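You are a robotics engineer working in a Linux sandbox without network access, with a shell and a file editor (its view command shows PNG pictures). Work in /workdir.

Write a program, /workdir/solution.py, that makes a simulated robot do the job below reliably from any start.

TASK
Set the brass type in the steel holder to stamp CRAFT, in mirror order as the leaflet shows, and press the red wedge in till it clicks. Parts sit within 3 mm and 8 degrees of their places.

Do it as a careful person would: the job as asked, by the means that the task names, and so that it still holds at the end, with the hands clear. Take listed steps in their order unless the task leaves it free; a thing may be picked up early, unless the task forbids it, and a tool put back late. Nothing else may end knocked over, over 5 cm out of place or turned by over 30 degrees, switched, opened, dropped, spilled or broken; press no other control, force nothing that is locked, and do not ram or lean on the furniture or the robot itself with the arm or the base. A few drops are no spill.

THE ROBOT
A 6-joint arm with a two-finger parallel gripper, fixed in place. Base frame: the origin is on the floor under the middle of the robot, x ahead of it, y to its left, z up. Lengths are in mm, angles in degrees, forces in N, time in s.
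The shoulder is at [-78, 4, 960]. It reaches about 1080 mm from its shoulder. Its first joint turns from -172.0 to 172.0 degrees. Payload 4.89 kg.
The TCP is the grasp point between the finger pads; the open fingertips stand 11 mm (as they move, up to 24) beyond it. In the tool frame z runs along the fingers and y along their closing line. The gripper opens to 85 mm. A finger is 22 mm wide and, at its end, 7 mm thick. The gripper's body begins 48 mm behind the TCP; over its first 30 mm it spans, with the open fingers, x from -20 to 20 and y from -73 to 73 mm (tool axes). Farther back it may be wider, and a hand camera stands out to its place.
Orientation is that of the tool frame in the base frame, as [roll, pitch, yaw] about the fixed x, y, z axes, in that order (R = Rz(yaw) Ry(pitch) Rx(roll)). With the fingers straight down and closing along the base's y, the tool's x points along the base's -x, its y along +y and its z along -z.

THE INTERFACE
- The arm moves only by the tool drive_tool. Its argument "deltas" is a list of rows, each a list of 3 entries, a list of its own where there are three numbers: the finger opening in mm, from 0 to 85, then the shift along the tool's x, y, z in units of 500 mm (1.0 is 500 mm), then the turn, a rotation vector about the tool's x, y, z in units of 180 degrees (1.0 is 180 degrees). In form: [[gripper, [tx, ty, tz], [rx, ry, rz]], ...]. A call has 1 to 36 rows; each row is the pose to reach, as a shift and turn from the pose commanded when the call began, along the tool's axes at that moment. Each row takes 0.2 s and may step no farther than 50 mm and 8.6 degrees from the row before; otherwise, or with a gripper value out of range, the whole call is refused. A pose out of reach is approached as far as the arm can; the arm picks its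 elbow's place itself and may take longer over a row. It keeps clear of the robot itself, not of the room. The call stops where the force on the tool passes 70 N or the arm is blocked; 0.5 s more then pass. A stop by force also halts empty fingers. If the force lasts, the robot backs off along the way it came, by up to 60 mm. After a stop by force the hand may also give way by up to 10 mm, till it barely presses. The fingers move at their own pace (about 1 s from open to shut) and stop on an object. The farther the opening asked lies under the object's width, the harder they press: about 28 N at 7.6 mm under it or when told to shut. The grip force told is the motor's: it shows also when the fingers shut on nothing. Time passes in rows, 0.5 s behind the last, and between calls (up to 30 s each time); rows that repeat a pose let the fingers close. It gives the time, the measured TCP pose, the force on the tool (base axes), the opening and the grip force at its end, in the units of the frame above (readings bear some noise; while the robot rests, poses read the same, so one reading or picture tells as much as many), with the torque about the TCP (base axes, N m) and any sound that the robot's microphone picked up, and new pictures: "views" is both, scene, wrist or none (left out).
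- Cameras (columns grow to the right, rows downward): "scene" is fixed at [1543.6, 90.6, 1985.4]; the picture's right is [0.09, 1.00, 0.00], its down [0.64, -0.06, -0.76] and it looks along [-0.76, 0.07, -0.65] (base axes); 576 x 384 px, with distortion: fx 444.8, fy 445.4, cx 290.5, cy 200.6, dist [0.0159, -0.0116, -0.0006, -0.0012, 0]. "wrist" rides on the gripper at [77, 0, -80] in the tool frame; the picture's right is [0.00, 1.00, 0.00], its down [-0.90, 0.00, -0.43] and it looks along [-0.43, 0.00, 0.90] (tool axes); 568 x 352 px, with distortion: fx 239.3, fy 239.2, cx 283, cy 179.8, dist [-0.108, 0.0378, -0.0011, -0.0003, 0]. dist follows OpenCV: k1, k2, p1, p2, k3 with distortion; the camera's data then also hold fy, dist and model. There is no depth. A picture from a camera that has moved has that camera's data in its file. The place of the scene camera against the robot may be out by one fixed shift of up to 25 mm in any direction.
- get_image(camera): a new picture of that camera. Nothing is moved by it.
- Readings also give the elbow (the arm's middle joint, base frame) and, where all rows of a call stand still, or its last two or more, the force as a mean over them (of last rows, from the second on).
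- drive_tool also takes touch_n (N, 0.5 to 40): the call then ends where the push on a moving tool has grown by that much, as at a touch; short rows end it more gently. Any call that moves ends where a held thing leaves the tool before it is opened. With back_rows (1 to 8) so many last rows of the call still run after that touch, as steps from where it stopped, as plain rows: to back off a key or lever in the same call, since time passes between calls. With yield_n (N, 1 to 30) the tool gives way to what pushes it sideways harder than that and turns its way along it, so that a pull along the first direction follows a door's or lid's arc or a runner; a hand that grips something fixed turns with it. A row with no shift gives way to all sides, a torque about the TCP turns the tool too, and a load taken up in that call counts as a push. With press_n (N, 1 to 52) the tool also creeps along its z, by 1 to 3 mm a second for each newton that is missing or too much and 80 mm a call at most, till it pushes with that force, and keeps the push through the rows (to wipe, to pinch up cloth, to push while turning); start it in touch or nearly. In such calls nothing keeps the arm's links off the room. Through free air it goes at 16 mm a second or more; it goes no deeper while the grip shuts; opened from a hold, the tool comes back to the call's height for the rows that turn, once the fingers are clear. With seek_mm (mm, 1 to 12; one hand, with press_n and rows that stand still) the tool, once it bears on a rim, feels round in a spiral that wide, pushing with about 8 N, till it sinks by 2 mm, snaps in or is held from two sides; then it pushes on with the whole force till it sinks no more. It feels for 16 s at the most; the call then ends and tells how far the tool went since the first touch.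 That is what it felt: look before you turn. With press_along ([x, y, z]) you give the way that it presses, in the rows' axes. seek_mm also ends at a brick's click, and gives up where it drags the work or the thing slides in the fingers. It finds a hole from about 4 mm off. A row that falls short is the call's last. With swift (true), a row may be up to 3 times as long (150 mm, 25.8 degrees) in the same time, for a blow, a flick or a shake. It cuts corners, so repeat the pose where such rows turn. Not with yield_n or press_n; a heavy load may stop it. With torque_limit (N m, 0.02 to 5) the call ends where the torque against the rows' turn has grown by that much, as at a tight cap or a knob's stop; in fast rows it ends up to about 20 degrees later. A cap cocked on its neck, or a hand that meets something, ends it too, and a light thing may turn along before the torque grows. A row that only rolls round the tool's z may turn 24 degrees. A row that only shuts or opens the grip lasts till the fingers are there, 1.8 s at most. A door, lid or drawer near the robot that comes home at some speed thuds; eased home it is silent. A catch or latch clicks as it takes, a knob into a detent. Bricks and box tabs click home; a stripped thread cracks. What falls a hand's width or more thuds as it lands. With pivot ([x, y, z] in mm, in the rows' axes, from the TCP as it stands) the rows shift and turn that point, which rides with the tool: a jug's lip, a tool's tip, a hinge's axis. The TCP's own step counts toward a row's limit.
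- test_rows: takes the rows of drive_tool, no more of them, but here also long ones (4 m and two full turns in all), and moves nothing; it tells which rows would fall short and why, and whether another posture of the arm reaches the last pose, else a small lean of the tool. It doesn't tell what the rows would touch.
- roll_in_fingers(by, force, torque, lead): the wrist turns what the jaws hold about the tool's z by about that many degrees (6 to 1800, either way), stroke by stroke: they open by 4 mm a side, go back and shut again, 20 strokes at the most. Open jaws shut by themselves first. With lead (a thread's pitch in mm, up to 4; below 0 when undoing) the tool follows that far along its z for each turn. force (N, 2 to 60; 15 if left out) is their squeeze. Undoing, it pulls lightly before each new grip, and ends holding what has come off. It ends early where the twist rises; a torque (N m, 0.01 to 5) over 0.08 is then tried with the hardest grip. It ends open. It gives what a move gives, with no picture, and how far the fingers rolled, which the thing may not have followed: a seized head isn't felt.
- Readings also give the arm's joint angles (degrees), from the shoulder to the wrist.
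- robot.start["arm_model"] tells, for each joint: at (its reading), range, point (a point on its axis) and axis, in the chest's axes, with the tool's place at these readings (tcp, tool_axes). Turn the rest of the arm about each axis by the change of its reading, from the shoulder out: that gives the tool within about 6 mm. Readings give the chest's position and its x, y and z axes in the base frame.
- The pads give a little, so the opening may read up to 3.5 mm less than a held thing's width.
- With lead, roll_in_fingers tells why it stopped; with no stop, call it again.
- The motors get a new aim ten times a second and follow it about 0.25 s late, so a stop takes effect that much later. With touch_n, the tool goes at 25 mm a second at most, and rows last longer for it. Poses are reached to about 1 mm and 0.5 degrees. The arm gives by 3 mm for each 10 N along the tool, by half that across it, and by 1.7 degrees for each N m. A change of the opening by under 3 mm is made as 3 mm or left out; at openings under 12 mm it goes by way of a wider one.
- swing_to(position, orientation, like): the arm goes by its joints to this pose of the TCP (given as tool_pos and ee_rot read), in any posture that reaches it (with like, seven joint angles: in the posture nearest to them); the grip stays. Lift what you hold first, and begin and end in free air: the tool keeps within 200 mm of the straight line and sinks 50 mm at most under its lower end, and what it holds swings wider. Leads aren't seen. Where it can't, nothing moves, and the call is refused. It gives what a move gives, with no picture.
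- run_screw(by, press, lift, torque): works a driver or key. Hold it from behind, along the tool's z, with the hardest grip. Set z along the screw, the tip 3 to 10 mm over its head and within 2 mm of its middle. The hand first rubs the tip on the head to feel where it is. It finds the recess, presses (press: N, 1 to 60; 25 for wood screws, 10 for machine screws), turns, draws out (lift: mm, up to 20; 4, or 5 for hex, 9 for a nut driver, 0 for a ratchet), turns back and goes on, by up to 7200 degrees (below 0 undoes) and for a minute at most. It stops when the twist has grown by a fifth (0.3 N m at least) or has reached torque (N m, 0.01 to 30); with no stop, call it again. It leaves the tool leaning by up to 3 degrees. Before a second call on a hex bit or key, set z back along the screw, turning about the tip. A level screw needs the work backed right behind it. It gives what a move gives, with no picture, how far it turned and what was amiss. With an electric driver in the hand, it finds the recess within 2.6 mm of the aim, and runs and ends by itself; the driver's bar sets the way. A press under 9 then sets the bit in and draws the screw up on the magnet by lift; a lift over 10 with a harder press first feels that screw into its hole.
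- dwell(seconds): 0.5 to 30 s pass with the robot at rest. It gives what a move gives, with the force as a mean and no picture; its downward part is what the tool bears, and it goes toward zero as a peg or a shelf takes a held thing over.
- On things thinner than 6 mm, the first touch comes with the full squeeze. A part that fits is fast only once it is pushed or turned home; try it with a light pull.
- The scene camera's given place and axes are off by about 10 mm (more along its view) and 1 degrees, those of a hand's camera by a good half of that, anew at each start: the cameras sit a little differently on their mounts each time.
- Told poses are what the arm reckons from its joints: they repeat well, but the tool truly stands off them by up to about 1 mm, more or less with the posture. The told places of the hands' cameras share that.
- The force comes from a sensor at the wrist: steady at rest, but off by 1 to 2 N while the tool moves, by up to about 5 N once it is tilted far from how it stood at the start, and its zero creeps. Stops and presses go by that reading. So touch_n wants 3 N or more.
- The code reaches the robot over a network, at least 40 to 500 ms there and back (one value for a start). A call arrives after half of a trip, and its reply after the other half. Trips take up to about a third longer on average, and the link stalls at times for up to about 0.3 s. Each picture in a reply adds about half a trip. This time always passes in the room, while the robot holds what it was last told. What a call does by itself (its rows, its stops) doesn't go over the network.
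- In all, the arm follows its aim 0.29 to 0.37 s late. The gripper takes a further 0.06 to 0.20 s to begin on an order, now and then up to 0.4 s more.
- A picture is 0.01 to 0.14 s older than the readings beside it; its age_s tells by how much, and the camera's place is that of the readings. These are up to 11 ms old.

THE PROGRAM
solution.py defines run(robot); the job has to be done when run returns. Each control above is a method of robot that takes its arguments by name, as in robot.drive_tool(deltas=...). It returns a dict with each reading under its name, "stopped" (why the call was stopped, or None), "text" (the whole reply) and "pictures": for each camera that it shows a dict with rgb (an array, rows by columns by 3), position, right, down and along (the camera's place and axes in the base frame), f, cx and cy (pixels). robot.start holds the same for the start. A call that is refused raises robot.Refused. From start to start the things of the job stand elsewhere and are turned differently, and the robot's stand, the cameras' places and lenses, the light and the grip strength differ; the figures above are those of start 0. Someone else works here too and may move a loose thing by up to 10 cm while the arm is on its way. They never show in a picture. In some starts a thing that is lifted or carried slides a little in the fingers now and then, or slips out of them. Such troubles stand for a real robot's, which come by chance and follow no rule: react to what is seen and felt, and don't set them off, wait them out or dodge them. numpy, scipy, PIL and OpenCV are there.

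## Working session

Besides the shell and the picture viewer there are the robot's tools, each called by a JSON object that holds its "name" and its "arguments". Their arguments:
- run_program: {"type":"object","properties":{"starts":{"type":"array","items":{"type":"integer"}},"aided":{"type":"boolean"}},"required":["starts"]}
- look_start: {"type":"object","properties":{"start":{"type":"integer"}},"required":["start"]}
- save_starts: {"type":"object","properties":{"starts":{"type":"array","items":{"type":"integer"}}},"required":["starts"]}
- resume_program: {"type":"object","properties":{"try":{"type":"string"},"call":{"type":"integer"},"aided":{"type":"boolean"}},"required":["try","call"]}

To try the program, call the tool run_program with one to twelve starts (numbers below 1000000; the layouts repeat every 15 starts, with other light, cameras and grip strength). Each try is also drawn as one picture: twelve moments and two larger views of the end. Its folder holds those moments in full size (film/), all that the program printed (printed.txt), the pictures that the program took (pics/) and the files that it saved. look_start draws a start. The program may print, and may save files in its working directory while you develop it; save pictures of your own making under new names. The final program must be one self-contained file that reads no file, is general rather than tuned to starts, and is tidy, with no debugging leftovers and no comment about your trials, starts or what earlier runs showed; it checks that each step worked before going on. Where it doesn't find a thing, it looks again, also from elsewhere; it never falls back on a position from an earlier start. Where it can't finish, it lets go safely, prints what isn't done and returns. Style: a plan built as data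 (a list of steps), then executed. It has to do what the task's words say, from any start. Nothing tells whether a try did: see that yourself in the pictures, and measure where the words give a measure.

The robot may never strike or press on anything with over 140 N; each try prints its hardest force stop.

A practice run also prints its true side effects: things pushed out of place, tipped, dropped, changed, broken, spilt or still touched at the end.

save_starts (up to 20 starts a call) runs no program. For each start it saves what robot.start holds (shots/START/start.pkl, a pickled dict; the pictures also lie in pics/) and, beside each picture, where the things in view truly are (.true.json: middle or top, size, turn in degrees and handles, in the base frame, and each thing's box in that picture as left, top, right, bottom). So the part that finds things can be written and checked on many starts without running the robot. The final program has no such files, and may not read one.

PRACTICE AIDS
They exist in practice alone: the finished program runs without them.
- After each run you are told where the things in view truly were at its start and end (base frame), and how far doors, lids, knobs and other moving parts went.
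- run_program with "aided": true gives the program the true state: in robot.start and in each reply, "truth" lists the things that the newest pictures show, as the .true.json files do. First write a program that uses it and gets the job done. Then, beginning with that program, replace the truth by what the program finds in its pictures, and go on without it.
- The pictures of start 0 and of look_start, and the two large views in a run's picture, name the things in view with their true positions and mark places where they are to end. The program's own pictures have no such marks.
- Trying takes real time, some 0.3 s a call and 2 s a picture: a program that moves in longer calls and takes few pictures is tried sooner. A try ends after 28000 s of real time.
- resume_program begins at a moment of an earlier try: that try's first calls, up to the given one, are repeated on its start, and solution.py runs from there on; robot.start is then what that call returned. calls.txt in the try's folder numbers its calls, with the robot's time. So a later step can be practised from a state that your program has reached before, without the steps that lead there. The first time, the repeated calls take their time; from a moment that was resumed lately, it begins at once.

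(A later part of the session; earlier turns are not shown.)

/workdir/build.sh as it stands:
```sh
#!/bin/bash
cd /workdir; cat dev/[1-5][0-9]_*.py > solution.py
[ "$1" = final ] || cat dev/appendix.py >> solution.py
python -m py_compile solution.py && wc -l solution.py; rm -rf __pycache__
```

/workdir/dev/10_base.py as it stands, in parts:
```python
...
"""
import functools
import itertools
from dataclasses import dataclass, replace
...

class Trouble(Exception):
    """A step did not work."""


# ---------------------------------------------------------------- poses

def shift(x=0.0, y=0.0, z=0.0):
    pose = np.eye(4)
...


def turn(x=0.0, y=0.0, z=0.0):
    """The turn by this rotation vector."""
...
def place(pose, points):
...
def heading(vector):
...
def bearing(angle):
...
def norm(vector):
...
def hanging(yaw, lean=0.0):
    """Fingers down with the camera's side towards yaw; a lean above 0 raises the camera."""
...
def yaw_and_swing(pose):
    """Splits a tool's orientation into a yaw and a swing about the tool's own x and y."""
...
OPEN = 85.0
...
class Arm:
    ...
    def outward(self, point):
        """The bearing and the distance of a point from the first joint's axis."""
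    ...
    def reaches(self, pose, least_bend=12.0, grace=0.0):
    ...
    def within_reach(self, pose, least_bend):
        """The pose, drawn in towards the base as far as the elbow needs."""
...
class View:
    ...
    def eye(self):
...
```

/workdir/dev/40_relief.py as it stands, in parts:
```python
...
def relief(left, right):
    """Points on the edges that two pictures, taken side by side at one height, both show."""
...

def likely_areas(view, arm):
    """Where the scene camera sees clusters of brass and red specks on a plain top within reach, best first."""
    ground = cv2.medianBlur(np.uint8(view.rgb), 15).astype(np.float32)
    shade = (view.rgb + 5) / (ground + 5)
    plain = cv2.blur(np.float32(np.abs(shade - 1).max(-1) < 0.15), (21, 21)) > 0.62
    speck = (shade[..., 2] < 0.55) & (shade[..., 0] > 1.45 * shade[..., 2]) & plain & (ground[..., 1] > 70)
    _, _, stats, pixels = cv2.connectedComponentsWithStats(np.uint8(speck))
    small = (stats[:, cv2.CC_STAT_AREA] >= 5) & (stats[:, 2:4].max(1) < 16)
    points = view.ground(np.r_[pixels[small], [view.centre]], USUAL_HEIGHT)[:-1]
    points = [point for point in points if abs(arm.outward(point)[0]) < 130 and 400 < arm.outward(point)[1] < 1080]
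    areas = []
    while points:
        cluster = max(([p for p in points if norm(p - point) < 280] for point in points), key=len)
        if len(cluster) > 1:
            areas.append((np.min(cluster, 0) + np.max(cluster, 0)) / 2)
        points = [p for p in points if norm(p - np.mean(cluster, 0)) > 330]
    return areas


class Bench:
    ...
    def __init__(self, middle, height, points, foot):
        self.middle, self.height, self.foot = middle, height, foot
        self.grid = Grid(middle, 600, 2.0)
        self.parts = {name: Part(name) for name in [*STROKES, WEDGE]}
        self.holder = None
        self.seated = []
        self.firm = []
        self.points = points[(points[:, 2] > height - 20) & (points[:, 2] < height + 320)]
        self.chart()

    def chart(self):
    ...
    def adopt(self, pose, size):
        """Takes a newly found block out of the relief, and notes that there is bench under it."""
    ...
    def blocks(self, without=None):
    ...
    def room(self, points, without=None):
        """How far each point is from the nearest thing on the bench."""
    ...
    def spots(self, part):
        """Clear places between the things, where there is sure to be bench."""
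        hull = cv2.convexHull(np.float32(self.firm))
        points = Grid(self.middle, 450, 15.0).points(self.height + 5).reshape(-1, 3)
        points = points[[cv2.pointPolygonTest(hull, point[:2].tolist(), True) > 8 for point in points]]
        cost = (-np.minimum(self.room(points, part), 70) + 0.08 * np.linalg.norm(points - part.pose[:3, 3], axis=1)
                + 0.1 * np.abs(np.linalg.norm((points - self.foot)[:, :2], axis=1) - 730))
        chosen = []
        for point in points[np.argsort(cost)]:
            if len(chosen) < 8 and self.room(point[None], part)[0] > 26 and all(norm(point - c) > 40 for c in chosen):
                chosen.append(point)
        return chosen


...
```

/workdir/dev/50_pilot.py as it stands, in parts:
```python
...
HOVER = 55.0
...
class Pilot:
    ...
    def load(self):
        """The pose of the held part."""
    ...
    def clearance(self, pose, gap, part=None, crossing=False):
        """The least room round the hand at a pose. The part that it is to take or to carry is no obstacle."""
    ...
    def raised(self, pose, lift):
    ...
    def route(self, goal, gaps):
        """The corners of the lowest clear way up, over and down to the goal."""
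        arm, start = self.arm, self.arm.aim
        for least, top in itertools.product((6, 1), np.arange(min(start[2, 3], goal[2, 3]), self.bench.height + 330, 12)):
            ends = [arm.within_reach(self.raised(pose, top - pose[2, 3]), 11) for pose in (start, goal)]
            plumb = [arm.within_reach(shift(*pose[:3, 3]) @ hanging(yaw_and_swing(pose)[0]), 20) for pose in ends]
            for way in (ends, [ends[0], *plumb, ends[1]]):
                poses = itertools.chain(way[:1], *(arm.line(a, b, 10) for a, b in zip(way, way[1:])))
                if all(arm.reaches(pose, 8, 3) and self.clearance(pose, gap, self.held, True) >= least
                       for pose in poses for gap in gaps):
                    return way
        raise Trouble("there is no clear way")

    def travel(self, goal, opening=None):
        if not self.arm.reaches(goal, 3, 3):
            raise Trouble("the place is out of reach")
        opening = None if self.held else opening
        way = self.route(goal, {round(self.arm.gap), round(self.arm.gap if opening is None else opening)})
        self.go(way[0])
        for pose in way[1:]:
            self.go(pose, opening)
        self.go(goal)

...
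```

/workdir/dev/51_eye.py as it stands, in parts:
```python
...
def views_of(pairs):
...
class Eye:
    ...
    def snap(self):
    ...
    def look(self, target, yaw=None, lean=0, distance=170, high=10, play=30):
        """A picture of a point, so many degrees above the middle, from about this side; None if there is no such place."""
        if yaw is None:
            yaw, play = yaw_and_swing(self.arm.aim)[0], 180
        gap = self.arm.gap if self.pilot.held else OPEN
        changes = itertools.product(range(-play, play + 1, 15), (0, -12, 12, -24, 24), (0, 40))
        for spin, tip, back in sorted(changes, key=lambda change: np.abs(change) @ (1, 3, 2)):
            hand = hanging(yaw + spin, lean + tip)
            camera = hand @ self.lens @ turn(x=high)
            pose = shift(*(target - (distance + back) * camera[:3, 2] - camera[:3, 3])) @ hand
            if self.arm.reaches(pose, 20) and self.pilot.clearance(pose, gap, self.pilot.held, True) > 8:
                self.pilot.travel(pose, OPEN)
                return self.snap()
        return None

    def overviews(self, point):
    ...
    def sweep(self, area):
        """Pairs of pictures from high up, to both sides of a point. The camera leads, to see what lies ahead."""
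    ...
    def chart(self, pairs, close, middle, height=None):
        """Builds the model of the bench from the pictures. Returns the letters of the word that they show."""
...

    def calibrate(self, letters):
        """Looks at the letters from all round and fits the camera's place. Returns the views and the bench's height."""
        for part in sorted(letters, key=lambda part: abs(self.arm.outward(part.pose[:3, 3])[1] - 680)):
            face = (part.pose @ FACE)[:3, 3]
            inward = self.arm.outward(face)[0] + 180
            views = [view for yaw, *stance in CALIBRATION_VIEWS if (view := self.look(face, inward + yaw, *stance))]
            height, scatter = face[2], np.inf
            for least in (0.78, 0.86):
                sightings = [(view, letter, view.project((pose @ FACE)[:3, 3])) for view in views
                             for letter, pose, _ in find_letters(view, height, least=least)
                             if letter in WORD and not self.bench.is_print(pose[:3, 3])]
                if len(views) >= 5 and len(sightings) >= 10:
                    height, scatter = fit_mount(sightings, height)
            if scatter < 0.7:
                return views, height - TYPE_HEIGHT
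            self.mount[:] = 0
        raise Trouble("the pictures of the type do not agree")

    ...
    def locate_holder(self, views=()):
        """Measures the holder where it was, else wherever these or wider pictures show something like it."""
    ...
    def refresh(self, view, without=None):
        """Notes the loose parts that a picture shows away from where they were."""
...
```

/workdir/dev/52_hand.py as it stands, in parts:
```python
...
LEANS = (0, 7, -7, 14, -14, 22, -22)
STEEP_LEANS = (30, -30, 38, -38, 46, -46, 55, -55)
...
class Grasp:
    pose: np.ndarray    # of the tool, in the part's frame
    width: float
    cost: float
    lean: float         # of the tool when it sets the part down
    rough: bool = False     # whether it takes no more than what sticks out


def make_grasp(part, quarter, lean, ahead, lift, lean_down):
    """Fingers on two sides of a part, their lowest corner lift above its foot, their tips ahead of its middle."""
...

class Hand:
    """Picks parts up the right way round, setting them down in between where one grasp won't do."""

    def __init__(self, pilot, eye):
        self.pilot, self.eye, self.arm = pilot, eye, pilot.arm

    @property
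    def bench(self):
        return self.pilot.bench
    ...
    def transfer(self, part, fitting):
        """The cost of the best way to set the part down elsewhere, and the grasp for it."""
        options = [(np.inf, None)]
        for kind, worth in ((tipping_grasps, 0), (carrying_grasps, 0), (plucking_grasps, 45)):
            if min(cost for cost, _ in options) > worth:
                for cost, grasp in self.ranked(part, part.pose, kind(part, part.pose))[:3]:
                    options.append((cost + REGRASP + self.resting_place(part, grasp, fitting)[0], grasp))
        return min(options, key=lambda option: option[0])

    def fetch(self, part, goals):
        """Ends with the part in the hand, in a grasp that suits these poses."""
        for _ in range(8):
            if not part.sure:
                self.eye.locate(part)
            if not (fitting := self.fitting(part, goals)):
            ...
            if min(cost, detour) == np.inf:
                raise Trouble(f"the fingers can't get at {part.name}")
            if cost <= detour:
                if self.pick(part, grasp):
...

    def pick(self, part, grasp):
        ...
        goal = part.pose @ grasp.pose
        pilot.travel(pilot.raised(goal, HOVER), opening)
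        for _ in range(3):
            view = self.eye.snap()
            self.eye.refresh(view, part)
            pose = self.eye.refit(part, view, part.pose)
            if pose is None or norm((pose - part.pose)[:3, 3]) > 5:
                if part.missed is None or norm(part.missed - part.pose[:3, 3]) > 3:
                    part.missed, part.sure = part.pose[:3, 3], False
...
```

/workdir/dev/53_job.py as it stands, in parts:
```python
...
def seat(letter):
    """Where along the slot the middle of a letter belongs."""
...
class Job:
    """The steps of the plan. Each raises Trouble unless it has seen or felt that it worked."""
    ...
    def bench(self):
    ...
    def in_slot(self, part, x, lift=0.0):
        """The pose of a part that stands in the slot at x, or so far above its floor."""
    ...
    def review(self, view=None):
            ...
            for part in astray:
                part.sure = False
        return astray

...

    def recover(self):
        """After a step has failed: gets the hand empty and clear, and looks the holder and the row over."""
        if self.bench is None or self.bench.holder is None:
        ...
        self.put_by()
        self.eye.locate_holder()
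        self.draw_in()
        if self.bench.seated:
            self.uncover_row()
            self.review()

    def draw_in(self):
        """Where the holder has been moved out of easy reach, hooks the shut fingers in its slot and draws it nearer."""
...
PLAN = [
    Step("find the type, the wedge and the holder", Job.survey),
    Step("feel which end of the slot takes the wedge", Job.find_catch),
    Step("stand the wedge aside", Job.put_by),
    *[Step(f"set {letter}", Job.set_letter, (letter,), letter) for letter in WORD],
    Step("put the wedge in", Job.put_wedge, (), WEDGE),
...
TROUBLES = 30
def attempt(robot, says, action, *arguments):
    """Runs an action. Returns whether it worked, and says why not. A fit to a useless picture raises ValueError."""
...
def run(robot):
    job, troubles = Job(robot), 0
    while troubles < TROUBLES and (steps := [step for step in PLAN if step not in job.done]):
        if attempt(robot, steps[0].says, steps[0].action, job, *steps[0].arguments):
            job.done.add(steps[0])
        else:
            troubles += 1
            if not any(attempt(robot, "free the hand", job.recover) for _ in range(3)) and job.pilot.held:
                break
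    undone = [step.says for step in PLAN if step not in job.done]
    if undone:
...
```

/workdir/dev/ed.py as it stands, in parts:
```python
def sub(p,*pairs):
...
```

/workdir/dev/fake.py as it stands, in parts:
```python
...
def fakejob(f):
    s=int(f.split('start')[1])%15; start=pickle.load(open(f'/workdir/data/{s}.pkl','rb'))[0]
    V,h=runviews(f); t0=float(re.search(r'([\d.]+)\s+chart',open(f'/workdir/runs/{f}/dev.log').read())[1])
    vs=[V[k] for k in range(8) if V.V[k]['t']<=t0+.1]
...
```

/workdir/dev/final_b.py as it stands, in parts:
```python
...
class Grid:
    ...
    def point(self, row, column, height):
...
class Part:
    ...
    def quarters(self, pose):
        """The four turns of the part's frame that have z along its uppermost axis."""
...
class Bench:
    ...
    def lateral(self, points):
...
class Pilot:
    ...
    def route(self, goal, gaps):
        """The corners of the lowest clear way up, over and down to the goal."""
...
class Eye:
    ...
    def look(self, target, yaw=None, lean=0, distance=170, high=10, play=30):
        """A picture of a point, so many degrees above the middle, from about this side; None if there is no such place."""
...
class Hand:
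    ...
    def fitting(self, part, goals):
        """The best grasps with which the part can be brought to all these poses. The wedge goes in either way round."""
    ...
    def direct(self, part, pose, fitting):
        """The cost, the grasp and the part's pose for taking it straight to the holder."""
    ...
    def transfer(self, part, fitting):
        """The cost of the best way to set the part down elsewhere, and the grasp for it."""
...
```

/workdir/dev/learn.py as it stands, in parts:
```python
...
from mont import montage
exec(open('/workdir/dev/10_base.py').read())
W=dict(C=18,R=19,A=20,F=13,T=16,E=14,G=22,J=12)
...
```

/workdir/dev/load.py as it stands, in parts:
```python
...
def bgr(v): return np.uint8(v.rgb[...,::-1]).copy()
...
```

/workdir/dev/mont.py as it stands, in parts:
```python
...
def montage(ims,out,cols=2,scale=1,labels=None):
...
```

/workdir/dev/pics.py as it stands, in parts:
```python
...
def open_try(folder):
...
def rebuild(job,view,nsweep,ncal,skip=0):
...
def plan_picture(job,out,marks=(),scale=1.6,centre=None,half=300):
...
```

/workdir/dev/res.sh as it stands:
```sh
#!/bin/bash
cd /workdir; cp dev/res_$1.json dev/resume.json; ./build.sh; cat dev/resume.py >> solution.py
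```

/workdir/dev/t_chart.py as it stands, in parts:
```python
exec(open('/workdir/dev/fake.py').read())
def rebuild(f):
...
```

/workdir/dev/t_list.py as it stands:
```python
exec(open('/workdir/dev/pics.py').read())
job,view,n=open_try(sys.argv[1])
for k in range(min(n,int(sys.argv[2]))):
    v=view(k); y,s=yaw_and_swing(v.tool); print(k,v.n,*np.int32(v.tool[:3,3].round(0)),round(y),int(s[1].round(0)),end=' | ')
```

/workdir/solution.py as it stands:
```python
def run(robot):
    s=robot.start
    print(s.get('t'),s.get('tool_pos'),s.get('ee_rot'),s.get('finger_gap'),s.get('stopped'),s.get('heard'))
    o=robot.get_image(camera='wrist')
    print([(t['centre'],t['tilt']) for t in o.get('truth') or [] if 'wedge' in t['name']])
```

```bash
cd /workdir && cat > /tmp/e1.py <<'EOF'
exec(open('dev/ed.py').read())
sub('10_base.py',
('import functools\n','import contextlib\nimport functools\n'),
('''class Trouble(Exception):
    """A step did not work."""
''','''class Trouble(Exception):
    """A step did not work."""


class Blocked(Trouble):
    """The hand has not moved, for it can't get to the place."""
'''))
sub('40_relief.py',
('''def likely_areas(view, arm):''','''def without_ghosts(points, height):
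    """Leaves out the small patches that float high above the bench. They are false matches."""
    cells = tuple(np.int32((points - points.min(0)) / 12).T)
    solid = np.zeros(np.max(cells, 1) + 1, bool)
    solid[cells] = True
    patches, count = ndimage.label(solid, np.ones((3, 3, 3)))
    lowest = np.array(ndimage.minimum(points[:, 2], patches[cells], range(count + 1)))
    ghosts = (lowest > height + 40) & (np.bincount(patches.ravel()) < 12)
    return points[~ghosts[patches[cells]]]


def likely_areas(view, arm):'''),
('''        self.points = points[(points[:, 2] > height - 20) & (points[:, 2] < height + 320)]
        self.chart()
''','''        self.take_relief(points)

    def take_relief(self, points):
        self.points = without_ghosts(points[(points[:, 2] > self.height - 20) & (points[:, 2] < self.height + 320)], self.height)
        for block in self.blocks():
            self.adopt(*block)
        self.chart()
'''),
('''        """Clear places between the things, where there is sure to be bench."""''',
 '''        """Clear places well in between the things, where there is sure to be bench and no edge is near."""'''),
('''        points = points[[cv2.pointPolygonTest(hull, point[:2].tolist(), True) > 8 for point in points]]
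        cost = (-np.minimum(self.room(points, part), 70) + 0.08 * np.linalg.norm(points - part.pose[:3, 3], axis=1)
''','''        depths = np.array([cv2.pointPolygonTest(hull, point[:2].tolist(), True) for point in points])
        points, depths = points[depths > 8], depths[depths > 8]
        cost = (-np.minimum(self.room(points, part), 70) - 0.6 * np.minimum(depths, 60)
                + 0.08 * np.linalg.norm(points - part.pose[:3, 3], axis=1)
'''))
sub('50_pilot.py',
('raise Trouble("there is no clear way")','raise Blocked("there is no clear way")'),
('raise Trouble("the place is out of reach")','raise Blocked("the place is out of reach")'))
sub('51_eye.py',
('''        changes = itertools.product(range(-play, play + 1, 15), (0, -12, 12, -24, 24), (0, 40))
        for spin, tip, back in sorted(changes, key=lambda change: np.abs(change) @ (1, 3, 2)):
            hand = hanging(yaw + spin, lean + tip)
            camera = hand @ self.lens @ turn(x=high)
            pose = shift(*(target - (distance + back) * camera[:3, 2] - camera[:3, 3])) @ hand
            if self.arm.reaches(pose, 20) and self.pilot.clearance(pose, gap, self.pilot.held, True) > 8:
                self.pilot.travel(pose, OPEN)
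                return self.snap()
        return None
''','''        changes, poses = itertools.product(range(-play, play + 1, 15), (0, -12, 12, -24, 24), (0, 40)), []
        for spin, tip, back in sorted(changes, key=lambda change: np.abs(change) @ (1, 3, 2)):
            hand = hanging(yaw + spin, lean + tip)
            camera = hand @ self.lens @ turn(x=high)
            poses.append(shift(*(target - (distance + back) * camera[:3, 2] - camera[:3, 3])) @ hand)
        free = (pose for pose in poses
                if self.arm.reaches(pose, 20) and self.pilot.clearance(pose, gap, self.pilot.held, True) > 8)
        for pose in itertools.islice(free, 8):
            with contextlib.suppress(Blocked):
                self.pilot.travel(pose, OPEN)
                return self.snap()
        return None
'''),
('''    def calibrate(self, letters):''','''    def chart_anew(self, side):
        """Takes the relief again, from a little to this side: a thing in it may have been moved, or be a false match."""
        pairs = self.sweep(self.bench.middle + 35 * bearing(side))
        for view in views_of(pairs):
            self.refresh(view)
        self.bench.take_relief(np.concatenate([relief(*pair) for pair in pairs]))

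    def calibrate(self, letters):'''))
sub('52_hand.py',
('''class Hand:''','''def askew_grasps(part, pose):
    """Grasps that are not square on a part, for where the hand has no room otherwise."""
    grasps = []
    for quarter, yaw, roll in itertools.product(part.quarters(pose), (0, 12, -12, 24, -24), (0, 12, -12)):
        askew = quarter @ turn(z=yaw) @ turn(x=roll)
        for lean in (*LEANS, *STEEP_LEANS):
            grasp = make_grasp(part, askew, lean, 0, 0.35 * np.abs(askew[:3, 2]) @ part.size, lean)
            grasps.append(replace(grasp, cost=grasp.cost + 0.25 * abs(yaw) + 0.4 * abs(roll), rough=True))
    return grasps


class Hand:'''),
('(carrying_grasps, 0), (plucking_grasps, 45))','(carrying_grasps, 0), (plucking_grasps, 45), (askew_grasps, 45))'),
('''        pilot.travel(pilot.raised(goal, HOVER), opening)
        for _ in range(3):
            view''','''        try:
            pilot.travel(pilot.raised(goal, HOVER), opening)
        except Blocked:
            pilot.failures.append(goal)
            return False
        for _ in range(3):
            view'''),
('''                raise Trouble(f"the fingers can't get at {part.name}")''','''                part.sure = False
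                raise Trouble(f"the fingers can't get at {part.name}")'''),
("    rough: bool = False     # whether it takes no more than what sticks out","    rough: bool = False     # whether the fingers may meet less than its full width"))
sub('53_job.py',
('''    def recover(self):
        """After a step has failed: gets the hand empty and clear, and looks the holder and the row over."""''',
'''    def recover(self, failures):
        """After a step has failed so often: gets the hand empty and clear, and looks the holder and the row over."""'''),
('''        self.eye.locate_holder()
        self.draw_in()
''','''        self.eye.locate_holder()
        if failures % 2 == 0:
            self.eye.chart_anew(70 * failures)
        self.draw_in()
'''),
('''    job, troubles = Job(robot), 0
    while troubles < TROUBLES and (steps := [step for step in PLAN if step not in job.done]):
        if attempt(robot, steps[0].says, steps[0].action, job, *steps[0].arguments):
            job.done.add(steps[0])
        else:
            troubles += 1
            if not any(attempt(robot, "free the hand", job.recover) for _ in range(3)) and job.pilot.held:
                break
''','''    job, failed = Job(robot), []
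    while len(failed) < TROUBLES and (step := next((step for step in PLAN if step not in job.done), None)):
        if attempt(robot, step.says, step.action, job, *step.arguments):
            job.done.add(step)
        else:
            failed.append(step)
            if not any(attempt(robot, "free the hand", job.recover, failed.count(step)) for _ in range(3)) and job.pilot.held:
                break
'''))
EOF
python3 /tmp/e1.py && ./build.sh
cat > dev/t_ghost3.py <<'EOF'
exec(open('/workdir/dev/load.py').read())
D=pickle.load(open('/workdir/data/sweeps.pkl','rb'))
for folder,(vs,pairs,pts) in D.items():
    P=np.concatenate(pts); P=P[(P[:,2]>720)&(P[:,2]<1060)]; mid=np.mean([v['tool'][:3,3] for v in vs],0)
    t=time.time(); Q=without_ghosts(P,740); t=time.time()-t
    near=lambda P:((P[:,2]>785)&(np.linalg.norm((P-mid)[:,:2],axis=1)<200)).sum()
    print(folder[9:],len(P)-len(Q),near(P),near(Q),'%.1f'%t,end=' | ')
EOF
python3 dev/t_ghost3.py
```

```text
2031 solution.py
200 0 0 0 0.0 | 201 164 0 0 0.0 | 202 0 0 0 0.0 | 203 3 0 0 0.0 | 204 232 0 0 0.0 | 205 2 0 0 0.0 | 206 11 0 0 0.0 | 207 4 0 0 0.0 | 208 10 146 146 0.0 | 209 52 0 0 0.0 | 210 0 0 0 0.0 | 211 184 0 0 0.0 | 214 0 0 0 0.0 | 217 2 0 0 0.0 | 219 603 0 0 0.0 | 225 0 0 0 0.0 | 230 220 0 0 0.0 | 231 77 0 0 0.0 | 232 0 0 0 0.0 | 233 0 0 0 0.0 | 234 173 0 0 0.0 | 235 0 0 0 0.0 | 236 1 0 0 0.0 | 237 32 0 0 0.0 | 238 260 0 0 0.0 | 239 5 0 0 0.0 | 242 7 0 0 0.0 | 243 1 0 0 0.0 | 300 6 0 0 0.0 | 301 0 0 0 0.0 | 302 0 0 0 0.0 | 303 9 56 56 0.0 | 304 5 0 0 0.0 | 305 5 0 0 0.0 | 306 27 4915 4915 0.0 | 307 0 0 0 0.0 | 308 10 0 0 0.0 | 309 132 0 0 0.0 | 310 6 0 0 0.0 | 311 65 65 0 0.0 | 
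```

```bash
cd /workdir && cat > dev/t_306.py <<'EOF'
exec(open('/workdir/dev/pics.py').read())
job,view,n=open_try('039_start306')
rebuild(job,view,8,7); b=job.bench
plan_picture(job,'/workdir/m1.png',scale=1.1)
a=cv2.imread('/workdir/m1.png')
montage([a,np.vstack([bgr(view(0)),bgr(view(1))])],'/workdir/m.png',2,1)
EOF
python3 dev/t_306.py
```

```text
Traceback (most recent call last):
  File "/workdir/dev/t_306.py", line 3, in <module>
    rebuild(job,view,8,7); b=job.bench
    ~~~~~~~^^^^^^^^^^^^^^
  File "<string>", line 18, in rebuild
IndexError: list index out of range
```

View /workdir/m.png

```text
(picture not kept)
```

```bash
cd /workdir && cat > dev/t_mc.py <<'EOF'
exec(open('/workdir/dev/fake.py').read())
import os
rng=np.random.default_rng(int(sys.argv[1])); N=int(sys.argv[2]); seen=set(); stats={}
for f in sorted(os.listdir('/workdir/runs')):
    if f[:3] not in('032','038','037'): continue
    L=int(f.split('start')[1])%15
    if L in seen or L%2!=int(sys.argv[1])%2: continue
    seen.add(L)
    try: job=fakejob(f)
    except Exception as e: print(f,repr(e)); continue
    b,pilot,hand,arm,eye=job.bench,job.pilot,job.hand,job.arm,job.eye
    home=arm.within_reach(b.holder@shift(z=90)@hanging(0),30); arm.reply=dict(arm.reply,finger_gap=85.)
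    if not arm.reaches(home): home=home@turn(z=180)
    parts=[b.parts[l] for l in WORD if b.parts[l].pose is not None]; n=0
    while n<N:
        part=parts[rng.integers(len(parts))]; old=part.pose
        p=old[:3,3]+rng.uniform(50,100)*bearing(rng.uniform(0,360))
        if b.room(p[None]-6*UP,part)[0]<17 or b.lateral(p)[np.searchsorted(LEVELS,30)]<25: continue
        fit=hand.fitting(part,[job.in_slot(part,seat(part.name)-RUN_UP,8)])
        part.pose=shift(*p)@turn(z=rng.uniform(0,360))
        # easy places are of no interest
        if arm.outward(p)[1]<880 and b.lateral(p)[np.searchsorted(LEVELS,45)]>130 and b.room(p[None]-6*UP,part)[0]>35:
            part.pose=old; stats['easy']=stats.get('easy',0)+1; continue
        n+=1; arm.aim=arm.pose=home; t=time.time()
        cost,grasp,_=hand.direct(part,part.pose,fit); kind='direct'
        if cost>REGRASP+fit[0].cost:
            d,o=hand.transfer(part,fit)
            if d<cost: cost,grasp,kind=d,o,'askew' if o.rough else 'carry'
        if cost==np.inf: kind='NONE'
        else:
            try: pilot.route(pilot.raised(part.pose@grasp.pose,HOVER),{85,round(grasp.width+SPREAD)})
            except Blocked: kind='NOWAY'
        views=[]
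        def travel(goal,opening=None): pilot.route(goal,{85}); arm.aim=goal
        pilot.travel=travel; eye.snap=lambda:1
        y=None
        for spin in (0,120,-120):
            v=eye.look(p) if y is None else eye.look(p,y+spin,play=45)
            if v: views.append(v); y=yaw_and_swing(arm.aim)[0] if y is None else y
        if len(views)<2: kind+=' VIEWS%d'%len(views)
        stats[kind]=stats.get(kind,0)+1
        if kind not in('direct','carry'): print(L,part.name,kind,np.int32(p[:2]),'yaw %d r %d tall %d room %d cost %.0f t %.0f'%(heading(part.pose[:3,0]),arm.outward(p)[1],b.lateral(p)[np.searchsorted(LEVELS,30)],b.room(p[None]-6*UP,part)[0],cost,time.time()-t),flush=True)
        part.pose=old
print(stats)
EOF
export OMP_NUM_THREADS=1 OPENBLAS_NUM_THREADS=1; (timeout 550 python3 dev/t_mc.py 0 14 > /tmp/mc0 2>&1 &  timeout 550 python3 dev/t_mc.py 1 14 > /tmp/mc1 2>&1; wait); cat /tmp/mc0 /tmp/mc1
```

```text
{'carry': 26, 'easy': 135, 'direct': 86}
{'direct': 83, 'easy': 95, 'carry': 15}
```

```bash
cd /workdir && sed -i 's/if arm.outward(p)\[1\]<880 and b.lateral(p)\[np.searchsorted(LEVELS,45)\]>130 and b.room(p\[None\]-6\*UP,part)\[0\]>35:/if arm.outward(p)[1]<975 and b.lateral(p)[np.searchsorted(LEVELS,45)]>75:/; s/    while n<N:/    for _ in range(4000):\n        if n>=N: break/' dev/t_mc.py && sed -i 's/^        fit=hand.fitting.*$//; s/^        n+=1; arm.aim/        fit=hand.fitting(part,[job.in_slot(part,seat(part.name)-RUN_UP,8)]); n+=1; arm.aim/' dev/t_mc.py
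export OMP_NUM_THREADS=1 OPENBLAS_NUM_THREADS=1; (timeout 560 python3 dev/t_mc.py 2 14 > /tmp/mc0 2>&1 &  timeout 560 python3 dev/t_mc.py 3 14 > /tmp/mc1 2>&1; wait); cat /tmp/mc0 /tmp/mc1
```

```text
2 F askew [1035  -77] yaw -170 r 978 tall 38 room 39 cost 23 t 1
{'easy': 5870, 'carry': 48, 'direct': 35, 'askew': 1}
11 C carry VIEWS1 [521 929] yaw -47 r 1037 tall 32 room 24 cost 19 t 0
{'easy': 4028, 'carry': 41, 'direct': 42, 'carry VIEWS1': 1}
```

```bash
cd /workdir && cat > dev/mkviews.py <<'EOF'
exec(open('/workdir/dev/pics.py').read())
f=sys.argv[1]; job,view,n=open_try(f)
rebuild(job,view,8,7,int(sys.argv[2]))
V=[dict(rgb=np.uint8(v.rgb),told=v.told,focal=v.focal,centre=v.centre,dist=v.dist,tool=v.tool,gap=v.gap,truth={},t=0) for v in (view(k,0) for k in range(8))]
pickle.dump((V,job.eye.mount,job.bench.height),open(f'/workdir/runs/{f}/views.pkl','wb'))
EOF
python3 dev/mkviews.py 039_start302 7; python3 dev/mkviews.py 039_start311 0
grep get_image runs/039_start302/calls.txt | sed -n '66,69p' | tr '\n' ';'; echo; grep get_image runs/039_start311/calls.txt | sed -n '68,70p' | tr '\n' ';'; ls dev/res_*; cat $(ls dev/res_*.json | head -1); python3 dev/t_list.py 039_start302 60 | tr '|' '\n' | sed -n '36,60p' | tr '\n' '|'
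```

```text
scatter 0.15414179981671822 762.6984995843994 [ 1.15  2.73  5.47  0.09 -0.03  0.06]
scatter 0.1292982008980168 762.7912342540076 [-5.23  3.19 -2.81  0.14 -0.08  0.28]
247 504.5 s get_image;249 507.1 s get_image;251 510.7 s get_image;256 516.9 s get_image;
244 467.8 s get_image;260 493.4 s get_image;262 495.7 s get_image;dev/res_136.json
dev/res_139.json
dev/res_146.json
dev/res_206.json
{"run":"027_start136","start":136,"sweep":16,"holder":[267.4,764.8,763.4,4.8],"seated":"","done":1,"loose":{"wedge":[283,764,760]}}
 35 112 891 -345 838 180 0 | 36 114 847 -317 838 -60 0 | 37 118 870 -330 821 60 -18 | 38 120 848 -334 821 150 -18 | 39 122 851 -357 821 240 -18 | 40 124 862 -346 823 -45 -6 | 41 127 858 -348 834 240 0 | 42 129 858 -347 779 240 0 | 43 133 825 -264 835 182 0 | 44 153 751 -265 835 182 0 | 45 173 849 -339 834 60 0 | 46 182 834 -67 831 158 -7 | 47 184 834 -67 776 157 -7 | 48 189 758 -266 832 181 -7 | 49 206 751 -265 845 181 -7 | 50 208 909 -262 829 72 0 | 51 210 909 -262 775 72 0 | 52 215 776 -265 831 181 0 | 53 231 769 -265 844 181 0 | 54 233 899 -388 825 147 -7 | 55 235 899 -388 770 147 -7 | 56 239 901 -305 824 120 -7 | 57 248 912 -322 840 120 -12 | 58 250 919 -284 835 240 0 | 59 254 874 -313 835 0 0 |
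```

```bash
cd /workdir && python3 - <<'EOF'
import json
json.dump({"run":"039_start302","start":302,"sweep":8,"holder":[793.5,-265.3,764.2,181.0],"seated":"CRA","done":6,"loose":{"wedge":[850,-339,755],"F":[978,-86,751]}},open('dev/res_302.json','w'))
json.dump({"run":"039_start311","start":311,"sweep":8,"holder":[418,824.5,764.2,-10.0],"seated":"CR","done":5,"loose":{"wedge":[448,708,755]}},open('dev/res_311.json','w'))
EOF
dev/res.sh 302; sed -n '244,250p' runs/039_start302/calls.txt
```

```text
2031 solution.py
244 501.4 s drive_tool
245 503.1 s drive_tool
246 504.3 s drive_tool
247 504.5 s get_image
248 506.9 s drive_tool
249 507.1 s get_image
250 510.5 s drive_tool
```

{"name": "resume_program", "arguments": {"try": "039_start302", "call": 251, "aided": true}}

```text
start 302: the program ran to its end; ended at 799 s after 149 calls; force stops 0; side effects: none; picture: runs/044_start302/film.png
truly, at the start (base frame, mm): type holder middle [792.0, -264.0, 752.0], turned -178.0 degrees; letter c type middle [832.0, -66.0, 752.0], turned 157.0 degrees; letter r type middle [909.0, -259.0, 752.0], turned 72.0 degrees; letter a type middle [905.0, -392.0, 752.0], turned -123.0 degrees; letter f type middle [977.0, -85.0, 752.0], turned 14.0 degrees; letter t type middle [666.0, -236.0, 752.0], turned 142.0 degrees; locking wedge middle [875.0, -341.0, 748.0], turned 11.0 degrees; letter e type middle [815.0, -122.0, 762.0], turned -90.0 degrees
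truly, at the end (base frame, mm): type holder middle [792.0, -264.0, 752.0], turned -179.0 degrees; letter c type middle [749.0, -266.0, 766.0], turned -179.0 degrees; letter r type middle [767.0, -265.0, 766.0], turned -179.0 degrees; letter a type middle [787.0, -265.0, 766.0], turned -179.0 degrees; letter f type middle [804.0, -264.0, 766.0], turned -179.0 degrees; letter t type middle [818.0, -263.0, 766.0], turned -179.0 degrees; locking wedge middle [836.0, -263.0, 769.0], turned -179.0 degrees; type board middle [840.0, -145.0, 747.0], turned -90.0 degrees; letter j type middle [915.0, -168.0, 762.0], turned -90.0 degrees; letter e type middle [815.0, -122.0, 762.0], turned -90.0 degrees; letter g type middle [865.0, -122.0, 762.0], turned 90.0 degrees; leaflet middle [1076.0, -343.0, 873.0], turned -91.0 degrees
CRAFT is set and the wedge has clicked.
```

```bash
cd /workdir && head -40 runs/044_start302/dev.log | cut -c1-210; dev/res.sh 311
```

```text
 511.9 chart -> (C, R, A, T) h 739.7
 511.9 chart -> (C, R, A, T) h 739.7
 511.9 set_letter F ...
 532.0         look [978. -86. 751.] -> v0 
 537.9         look [978. -86. 751.] 298.54 -> v1 
 537.9       examine F [978. -86. 751.] -> False [[978. -86. 751.] yaw 0.0 tilt 0.0]TRUE [1075.0, -74.0, 752.0] yaw 14.0 tilt 0
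 539.6       look [978.  -86.  739.7] 232.72 10 260 8 60 -> v2 
 548.0       look [978.  -86.  739.7] 92.72 10 260 8 60 -> v3 
 548.0       leads F (v2, v3) [978. -86. 751.] -> ([1062.7  -81.6  787.2], [1076.3  -75.   751.2]) 
 553.1         look [1062.7  -81.6  787.2] -> v4 
 562.0         look [1076.2  -74.7  751.2] 122.66 -> v5 
 562.0         look [1076.   -74.8  751.2] -117.34 -> None 
 562.0         read_glyph -> [[1076.3  -74.7  751.2] yaw 14.2 tilt 0.8] 
 562.0       examine F [1062.7  -81.6  787.2] -> True [[1076.3  -74.7  751.2] yaw 14.2 tilt 0.0]TRUE [1075.0, -74.0, 752.0] yaw 14.0 tilt 0
 562.0     locate F -> None 
 562.0     transfer -> (20.49, G([[-8.7  4.5 21.2] yaw -175.2 tilt 155.1] w26 c7.0 dn-22)) 
 567.6       refit F v6  q 0.989 (array([-0.5, -0.1,  0. ]), array([ 0. ,  0. , -0.3])) [[1075.8  -75.   751.2] yaw 13.9 tilt 0.0] TRUE [1075.0, -74.0, 752.0] yaw 14.0 tilt 0
 571.1       refit F v7  q 0.977 (array([-0.2, -0.1,  0. ]), array([ 0. ,  0. , -0.1])) [[1075.7  -75.1  751.2] yaw 13.8 tilt 0.0] TRUE [1075.0, -74.0, 752.0] yaw 14.0 tilt 0
 573.2       feel [-0.  -0.  -2.5] 3.00 0.60 -> False [1066.1  -72.7  770.3] F [3.4, 0.4, 0.7]
 576.4     pick F G([[-8.7  4.5 21.2] yaw -175.2 tilt 155.1] w26 c7.0 dn-22) -> True gap 22.0
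 593.5       feel [ -0.  -0. -18.] -> True [ 903.4 -245.6  769.2] F [1.2, 1.7, 1.1] slot [-110.1   -9.1  -18.4]
 598.2     set_aside -> None 
 599.9         look [ 903.4 -254.3  749.4] -> v9 
 604.3         look [ 904.3 -255.2  751.2] 209.99 -> v10 
 608.4         look [ 904.1 -255.5  751.2] -30.01 -> v11 
 608.4         read_glyph -> [[ 904.3 -255.4  750.6] yaw -90.0 tilt 0.1] 
 608.4       examine F [ 903.4 -254.3  749.4] -> True [[ 904.3 -255.4  751.2] yaw -90.0 tilt 0.0]TRUE [904.0, -255.0, 752.0] yaw -90.0 tilt 0
 608.4     locate F -> None 
 611.1       refit F v12  q 0.958 (array([-0.1, -0. ,  0. ]), array([ 0. ,  0. , -0.1])) [[ 904.2 -255.3  751.2] yaw -90.1 tilt 0.0] TRUE [904.0, -255.0, 752.0] yaw -90.0 tilt 0
 614.8       refit F v13  q 0.962 (array([ 0.5, -0.3,  0. ]), array([ 0. ,  0. , -0.1])) [[ 904.  -255.7  751.2] yaw -90.2 tilt 0.0] TRUE [904.0, -255.0, 752.0] yaw -90.0 tilt 0
 618.4     pick F G([[-6.   0.  23.6] yaw 0.0 tilt 180.0] w22 c1.4 dn0) -> True gap 22.0
 618.4   fetch -> None 
 618.4   lower -18.05 ...
 621.8     confirm_holder -> True [[ 793.5 -265.   764.2] yaw -178.9 tilt 0.0]TRUE [792.0, -264.0, 752.0] yaw -179.0 tilt 0
 621.8     refit F v14 hand q 0.936 (array([-0. ,  0.6,  1.5]), array([0., 0., 0.])) [[ 811.9 -265.4  808.5] yaw -178.8 tilt 0.2] TRUE [813.0, -265.0, 808.0] yaw -179.0 tilt 0
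 626.6     feel [ -0.6  -0.6 -14.4] 4.00 2.50 -> False [ 817.4 -264.6  800.2] F [1.4, 0.4, 0.1] slot [-17.7   0.8  12.5]
 630.6     feel [ -0.  -0. -11.] 4.00 1.20 -> False [ 817.8 -263.4  789.7] F [1.5, 1.1, -0.4] slot [-18.1  -0.4   2. ]
 634.3     feel [-0. -0. -9.] 3.00 0.60 -> True [ 817.9 -264.3  788.6] F [1.9, 0.2, 0.1] slot [-18.2   0.5   0.9]
 641.9   feel [-13.2  -0.3   0. ] 3.00 0.60 -> True [ 808.9 -264.   789.6] F [2.3, 1.3, -0.9] slot [-9.3 -0.   1.9]
 645.6   feel [-0. -0. -4.] 3.00 0.60 -> True [ 808.8 -263.8  788.8] F [1.6, 1.1, 0.4] slot [-9.1 -0.2  1.1]
2031 solution.py
```

{"name": "resume_program", "arguments": {"try": "039_start311", "call": 260, "aided": true}}

```text
start 311: the program ran to its end; ended at 993 s after 272 calls; force stops 0; side effects: none; picture: runs/045_start311/film.png
truly, at the start (base frame, mm): type holder middle [419.0, 825.0, 752.0], turned -11.0 degrees; letter c type middle [432.0, 897.0, 752.0], turned 120.0 degrees; letter r type middle [422.0, 635.0, 752.0], turned -176.0 degrees; letter a type middle [218.0, 912.0, 752.0], turned 71.0 degrees; letter f type middle [367.0, 737.0, 752.0], turned -129.0 degrees; letter t type middle [355.0, 667.0, 752.0], turned -93.0 degrees; locking wedge middle [460.0, 715.0, 748.0], turned -139.0 degrees
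truly, at the end (base frame, mm): type holder middle [419.0, 825.0, 752.0], turned -10.0 degrees; letter c type middle [461.0, 817.0, 766.0], turned -10.0 degrees; letter r type middle [443.0, 820.0, 766.0], turned -10.0 degrees; letter a type middle [424.0, 824.0, 766.0], turned -10.0 degrees; letter f type middle [407.0, 827.0, 766.0], turned -10.0 degrees; letter t type middle [393.0, 829.0, 766.0], turned -10.0 degrees; locking wedge middle [376.0, 833.0, 769.0], turned -10.0 degrees; letter j type middle [257.0, 867.0, 762.0], turned -4.0 degrees; type board middle [230.0, 793.0, 747.0], turned -4.0 degrees; letter g type middle [208.0, 819.0, 762.0], turned 176.0 degrees; letter e type middle [205.0, 770.0, 762.0], turned -4.0 degrees; leaflet middle [444.0, 1066.0, 873.0], turned -5.0 degrees; cracked strap middle [744.0, 1014.0, 746.0], turned 8.0 degrees
Could not set T: T slipped out of the fingers.
CRAFT is set and the wedge has clicked.
```

```bash
cd /workdir; cat dev/inject.py; cat dev/faults.json
```

```text
# ---- practice-only fault injection
import json as _js
_LAY={(268,764):1,(419,825):11,(835,-408):12,(792,-264):2,(348,737):3,(367,844):4,(385,774):6,(876,-365):8,(875,-337):9,(410,785):10,(270,797):14,(551,744):0,(862,-250):5,(896,-369):7,(422,622):13}
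_FAULTS=[]; _LOADED=[]
def _take(*key):
    if not _LOADED:
        x,y=_J[0].bench.holder[:2,3]
        lay=min(_LAY,key=lambda k:abs(k[0]-x)+abs(k[1]-y)); lay=_LAY[lay]
        _FAULTS[:]=_js.load(open('/workdir/dev/faults.json')).get(str(lay),[]); _LOADED.append(1); _log('LAYOUT',lay,_FAULTS)
    for f in _FAULTS:
        if f[:len(key)]==list(key): _FAULTS.remove(f); _log('INJECT',f); return f
_lower=Job.lower
def _l(self,x,*a):
    p=self.pilot; part=p.held; tag=part.name if self.bench.seated or part.name!=WEDGE else 'probe'
    f=_take('drop',tag)
    if f:   # dx, dy, height above the slot's floor, tilt
        p.travel(p.raised(self.in_slot(part,x)@p.grasp.pose,45))
        goal=self.bench.holder@shift(x+f[2],f[3],f[4])@turn(y=f[5],z=f[6] if len(f)>6 else 0)@p.grasp.pose
        p.go(p.arm.within_reach(goal,12)); self.arm.grip(45); self.arm.grip(45)
        part.pose,part.sure,p.held=part.resting(p.load,self.bench.height),False,None
        raise Trouble('injected drop')
    f=_take('board',tag)
    if f:
        c=np.array(_T['type board']['centre'])+[f[2],f[3],f[4]]
        pose=shift(*c)@hanging(self.arm.outward(c)[0]+150,f[5])
        p.travel(shift(z=40)@pose); p.go(pose); self.arm.grip(45); self.arm.grip(45)
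        part.pose,part.sure,p.held=part.resting(p.load,self.bench.height),False,None
        raise Trouble('injected drop')
    _lower(self,x,*a)
Job.lower=_l
_fetch=Hand.fetch
def _f(self,part,goals):
    p=self.pilot; b=self.bench
    f=_take('holder',part.name) if b.seated else None
    if f:   # push the holder sideways near one end with the shut fingers
        at=b.holder@shift(f[2],f[3]*45,8)@hanging(0)
        if not p.arm.reaches(at): at=at@turn(z=180)
        p.travel(shift(z=60)@at,0); p.go(at); p.arm.slide(-f[3]*f[4]*b.holder[:3,1],3); p.rise(60)
    f=_take('slide',part.name) if b.seated else None
    if f:   # drag the last letter back
        last=b.seated[-1]; g=setting_grasps(last)[0]; at=last.pose@g.pose
        p.travel(shift(z=50)@at,34); p.go(at); self.arm.grip(0); self.arm.slide(-f[2]*b.holder[:3,0],2); self.arm.grip(34); p.rise(50)
    f=_take('shove',part.name)
    if f:   # push the holder outward (or inward) with the fingers in its slot
        j=_J[0]; o=bearing(self.arm.outward(b.holder[:3,3])[0]); sg=np.sign(f[2])
        w=max((b.holder[:3,:3]@bearing(a) for a in range(0,360,90)),key=lambda w:sg*w@o)
        ang=heading(b.holder[:3,:3].T@w); back=ang+180 if sg>0 else ang
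        x=33*bearing(ang)[0] if not b.seated else min(33*bearing(ang)[0],51.5-sum(q.size[0] for q in b.seated)-15)
        best=None
        for yaw in (0,180):
            at=b.holder@shift(x)@turn(*-22*bearing(back-90))@hanging(yaw)@shift(z=5.5-fingertip(0))
            c=p.cost(shift(z=13)@at,0,None)
            if best is None or c<best[0]: best=(c,at)
        at=best[1]; p.travel(shift(z=40)@at,0); p.approach(at); self.arm.slide(-6*UP,2); self.arm.slide(abs(f[2])*w,3); self.arm.slide(-4*w+6*UP); p.rise(40)
        raise Trouble('injected shove')
    _fetch(self,part,goals)
Hand.fetch=_f
{"7":[["shove","wedge",80]],"4":[["shove","wedge",70]],"0":[["shove","wedge",85]],"9":[["shove","A",50]]}
```

```bash
cd /workdir && echo '{"3":[["drop","R",0,60,25,0],["drop","R",10,-60,25,30]],"11":[["drop","probe",0,-60,25,0],["drop","probe",0,-65,25,20]],"2":[["drop","T",0,65,25,0],["drop","T",0,65,30,40]],"8":[["drop","wedge",0,65,25,0],["drop","wedge",0,-65,25,20]]}' > dev/faults.json && ./build.sh && cat dev/inject.py >> solution.py
```

```text
2031 solution.py
```

{"name": "run_program", "arguments": {"starts": [318,326,317,323], "aided": true}}

```text
start 318: the program ran to its end; ended at 1089 s after 519 calls; force stops 0; side effects: none; picture: runs/046_start318/film.png
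truly, at the start (base frame, mm): type holder middle [348.0, 737.0, 752.0], turned 128.0 degrees; letter c type middle [186.0, 566.0, 752.0], turned -47.0 degrees; letter r type middle [233.0, 597.0, 752.0], turned 7.0 degrees; letter a type middle [482.0, 758.0, 752.0], turned 64.0 degrees; letter f type middle [414.0, 609.0, 752.0], turned 60.0 degrees; letter t type middle [499.0, 673.0, 752.0], turned 131.0 degrees; locking wedge middle [312.0, 610.0, 748.0], turned 54.0 degrees
truly, at the end (base frame, mm): type holder middle [348.0, 737.0, 752.0], turned 128.0 degrees; letter c type middle [322.0, 771.0, 766.0], turned 128.0 degrees; letter r type middle [333.0, 757.0, 766.0], turned 128.0 degrees; letter a type middle [345.0, 741.0, 766.0], turned 128.0 degrees; letter f type middle [355.0, 728.0, 766.0], turned 128.0 degrees; letter t type middle [364.0, 717.0, 766.0], turned 128.0 degrees; locking wedge middle [375.0, 703.0, 769.0], turned -53.0 degrees; type board middle [195.0, 740.0, 747.0], turned 0.0 degrees; letter e type middle [172.0, 715.0, 762.0], turned 0.0 degrees; leaflet middle [401.0, 980.0, 873.0], turned -1.0 degrees; cracked strap middle [694.0, 964.0, 746.0], turned 8.0 degrees
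Could not set R: injected drop.
Could not set R: stopped in row 1: the force on the tool changed by as much as was asked; the commanded pose now lies on the row's line, as far along as the tool got.
Could not set R: stopped in row 2: the force on the tool changed by as much as was asked; the commanded pose now lies on the row's line, as far along as the tool got.
Could not set R: injected drop.
CRAFT is set and the wedge has clicked.

start 326: the program ran to its end; ended at 1743 s after 824 calls; force stops 0; side effects: none; picture: runs/046_start326/film.png
truly, at the start (base frame, mm): type holder middle [419.0, 825.0, 752.0], turned -11.0 degrees; letter c type middle [432.0, 897.0, 752.0], turned 120.0 degrees; letter r type middle [422.0, 635.0, 752.0], turned -176.0 degrees; letter a type middle [218.0, 912.0, 752.0], turned 71.0 degrees; letter f type middle [367.0, 737.0, 752.0], turned -129.0 degrees; letter t type middle [355.0, 667.0, 752.0], turned -93.0 degrees; locking wedge middle [460.0, 715.0, 748.0], turned -139.0 degrees
truly, at the end (base frame, mm): type holder middle [419.0, 825.0, 752.0], turned -10.0 degrees; letter c type middle [461.0, 817.0, 766.0], turned -11.0 degrees; letter r type middle [443.0, 820.0, 766.0], turned -11.0 degrees; letter a type middle [424.0, 824.0, 766.0], turned -11.0 degrees; letter f type middle [407.0, 827.0, 766.0], turned -11.0 degrees; letter t type middle [393.0, 829.0, 766.0], turned -11.0 degrees; locking wedge middle [376.0, 833.0, 769.0], turned 169.0 degrees; letter j type middle [257.0, 867.0, 762.0], turned -4.0 degrees; type board middle [230.0, 793.0, 747.0], turned -4.0 degrees; letter g type middle [208.0, 820.0, 762.0], turned 176.0 degrees; letter e type middle [205.0, 770.0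, 762.0], turned -4.0 degrees; leaflet middle [444.0, 1066.0, 873.0], turned -5.0 degrees; cracked strap middle [744.0, 1014.0, 746.0], turned 8.0 degrees
Could not feel which end of the slot takes the wedge: wedge slipped out of the fingers.
Could not feel which end of the slot takes the wedge: injected drop.
Could not feel which end of the slot takes the wedge: injected drop.
Could not feel which end of the slot takes the wedge: stopped in row 2: the force on the tool changed by as much as was asked; the commanded pose now lies on the row's line, as far along as the tool got.
Could not stand the wedge aside: wedge slipped out of the fingers.
Could not set C: C slipped out of the fingers.
Could not set R: R slipped out of the fingers.
Could not set F: F is not in its place.
CRAFT is set and the wedge has clicked.

start 317: the program ran to its end; ended at 1094 s after 551 calls; force stops 0; side effects: none; picture: runs/046_start317/film.png
truly, at the start (base frame, mm): type holder middle [792.0, -264.0, 752.0], turned -178.0 degrees; letter c type middle [832.0, -66.0, 752.0], turned 157.0 degrees; letter r type middle [909.0, -259.0, 752.0], turned 72.0 degrees; letter a type middle [905.0, -392.0, 752.0], turned -123.0 degrees; letter f type middle [977.0, -85.0, 752.0], turned 14.0 degrees; letter t type middle [666.0, -236.0, 752.0], turned 142.0 degrees; locking wedge middle [875.0, -341.0, 748.0], turned 11.0 degrees
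truly, at the end (base frame, mm): type holder middle [791.0, -264.0, 752.0], turned -178.0 degrees; letter c type middle [748.0, -265.0, 766.0], turned -178.0 degrees; letter r type middle [767.0, -265.0, 766.0], turned -178.0 degrees; letter a type middle [786.0, -264.0, 766.0], turned -178.0 degrees; letter f type middle [803.0, -263.0, 766.0], turned -178.0 degrees; letter t type middle [818.0, -263.0, 766.0], turned -178.0 degrees; locking wedge middle [835.0, -263.0, 769.0], turned 2.0 degrees; type board middle [840.0, -145.0, 747.0], turned -90.0 degrees; letter j type middle [915.0, -168.0, 762.0], turned -90.0 degrees; letter e type middle [815.0, -122.0, 762.0], turned -90.0 degrees; letter g type middle [865.0, -122.0, 762.0], turned 90.0 degrees; leaflet middle [1070.0, -327.0, 873.0], turned -90.0 degrees
Could not feel which end of the slot takes the wedge: wedge slipped out of the fingers.
Could not set T: injected drop.
Could not set T: injected drop.
CRAFT is set and the wedge has clicked.

start 323: the program ran to its end; ended at 1471 s after 725 calls; force stops 0; side effects: none; picture: runs/046_start323/film.png
truly, at the start (base frame, mm): type holder middle [876.0, -365.0, 752.0], turned -121.0 degrees; letter c type middle [918.0, -244.0, 752.0], turned -34.0 degrees; letter r type middle [673.0, -84.0, 752.0], turned 92.0 degrees; letter a type middle [692.0, -142.0, 752.0], turned -93.0 degrees; letter f type middle [777.0, -333.0, 752.0], turned -74.0 degrees; letter t type middle [667.0, -265.0, 752.0], turned -117.0 degrees; locking wedge middle [834.0, -235.0, 748.0], turned -63.0 degrees; letter e type middle [815.0, -72.0, 762.0], turned -90.0 degrees; type board middle [840.0, -95.0, 747.0], turned -90.0 degrees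; letter g type middle [865.0, -72.0, 762.0], turned 90.0 degrees
truly, at the end (base frame, mm): type holder middle [876.0, -365.0, 752.0], turned -121.0 degrees; letter c type middle [854.0, -402.0, 766.0], turned -121.0 degrees; letter r type middle [863.0, -386.0, 766.0], turned -121.0 degrees; letter a type middle [873.0, -369.0, 766.0], turned -121.0 degrees; letter f type middle [882.0, -355.0, 766.0], turned -121.0 degrees; letter t type middle [889.0, -342.0, 766.0], turned -121.0 degrees; locking wedge middle [898.0, -328.0, 769.0], turned 59.0 degrees; letter j type middle [915.0, -118.0, 762.0], turned -90.0 degrees; leaflet middle [1117.0, -257.0, 873.0], turned -105.0 degrees; type board middle [840.0, -95.0, 747.0], turned -90.0 degrees; cracked strap middle [1064.0, -594.0, 746.0], turned -82.0 degrees; scrap tray middle [1060.0, -700.0, 752.0], turned -90.0 degrees
Could not set R: R slipped out of the fingers.
Could not set T: T slipped out of the fingers.
Could not set T: T slipped out of the fingers.
Could not put the wedge in: injected drop.
Could not put the wedge in: wedge slipped out of the fingers.
Could not put the wedge in: injected drop.
CRAFT is set and the wedge has clicked.
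```

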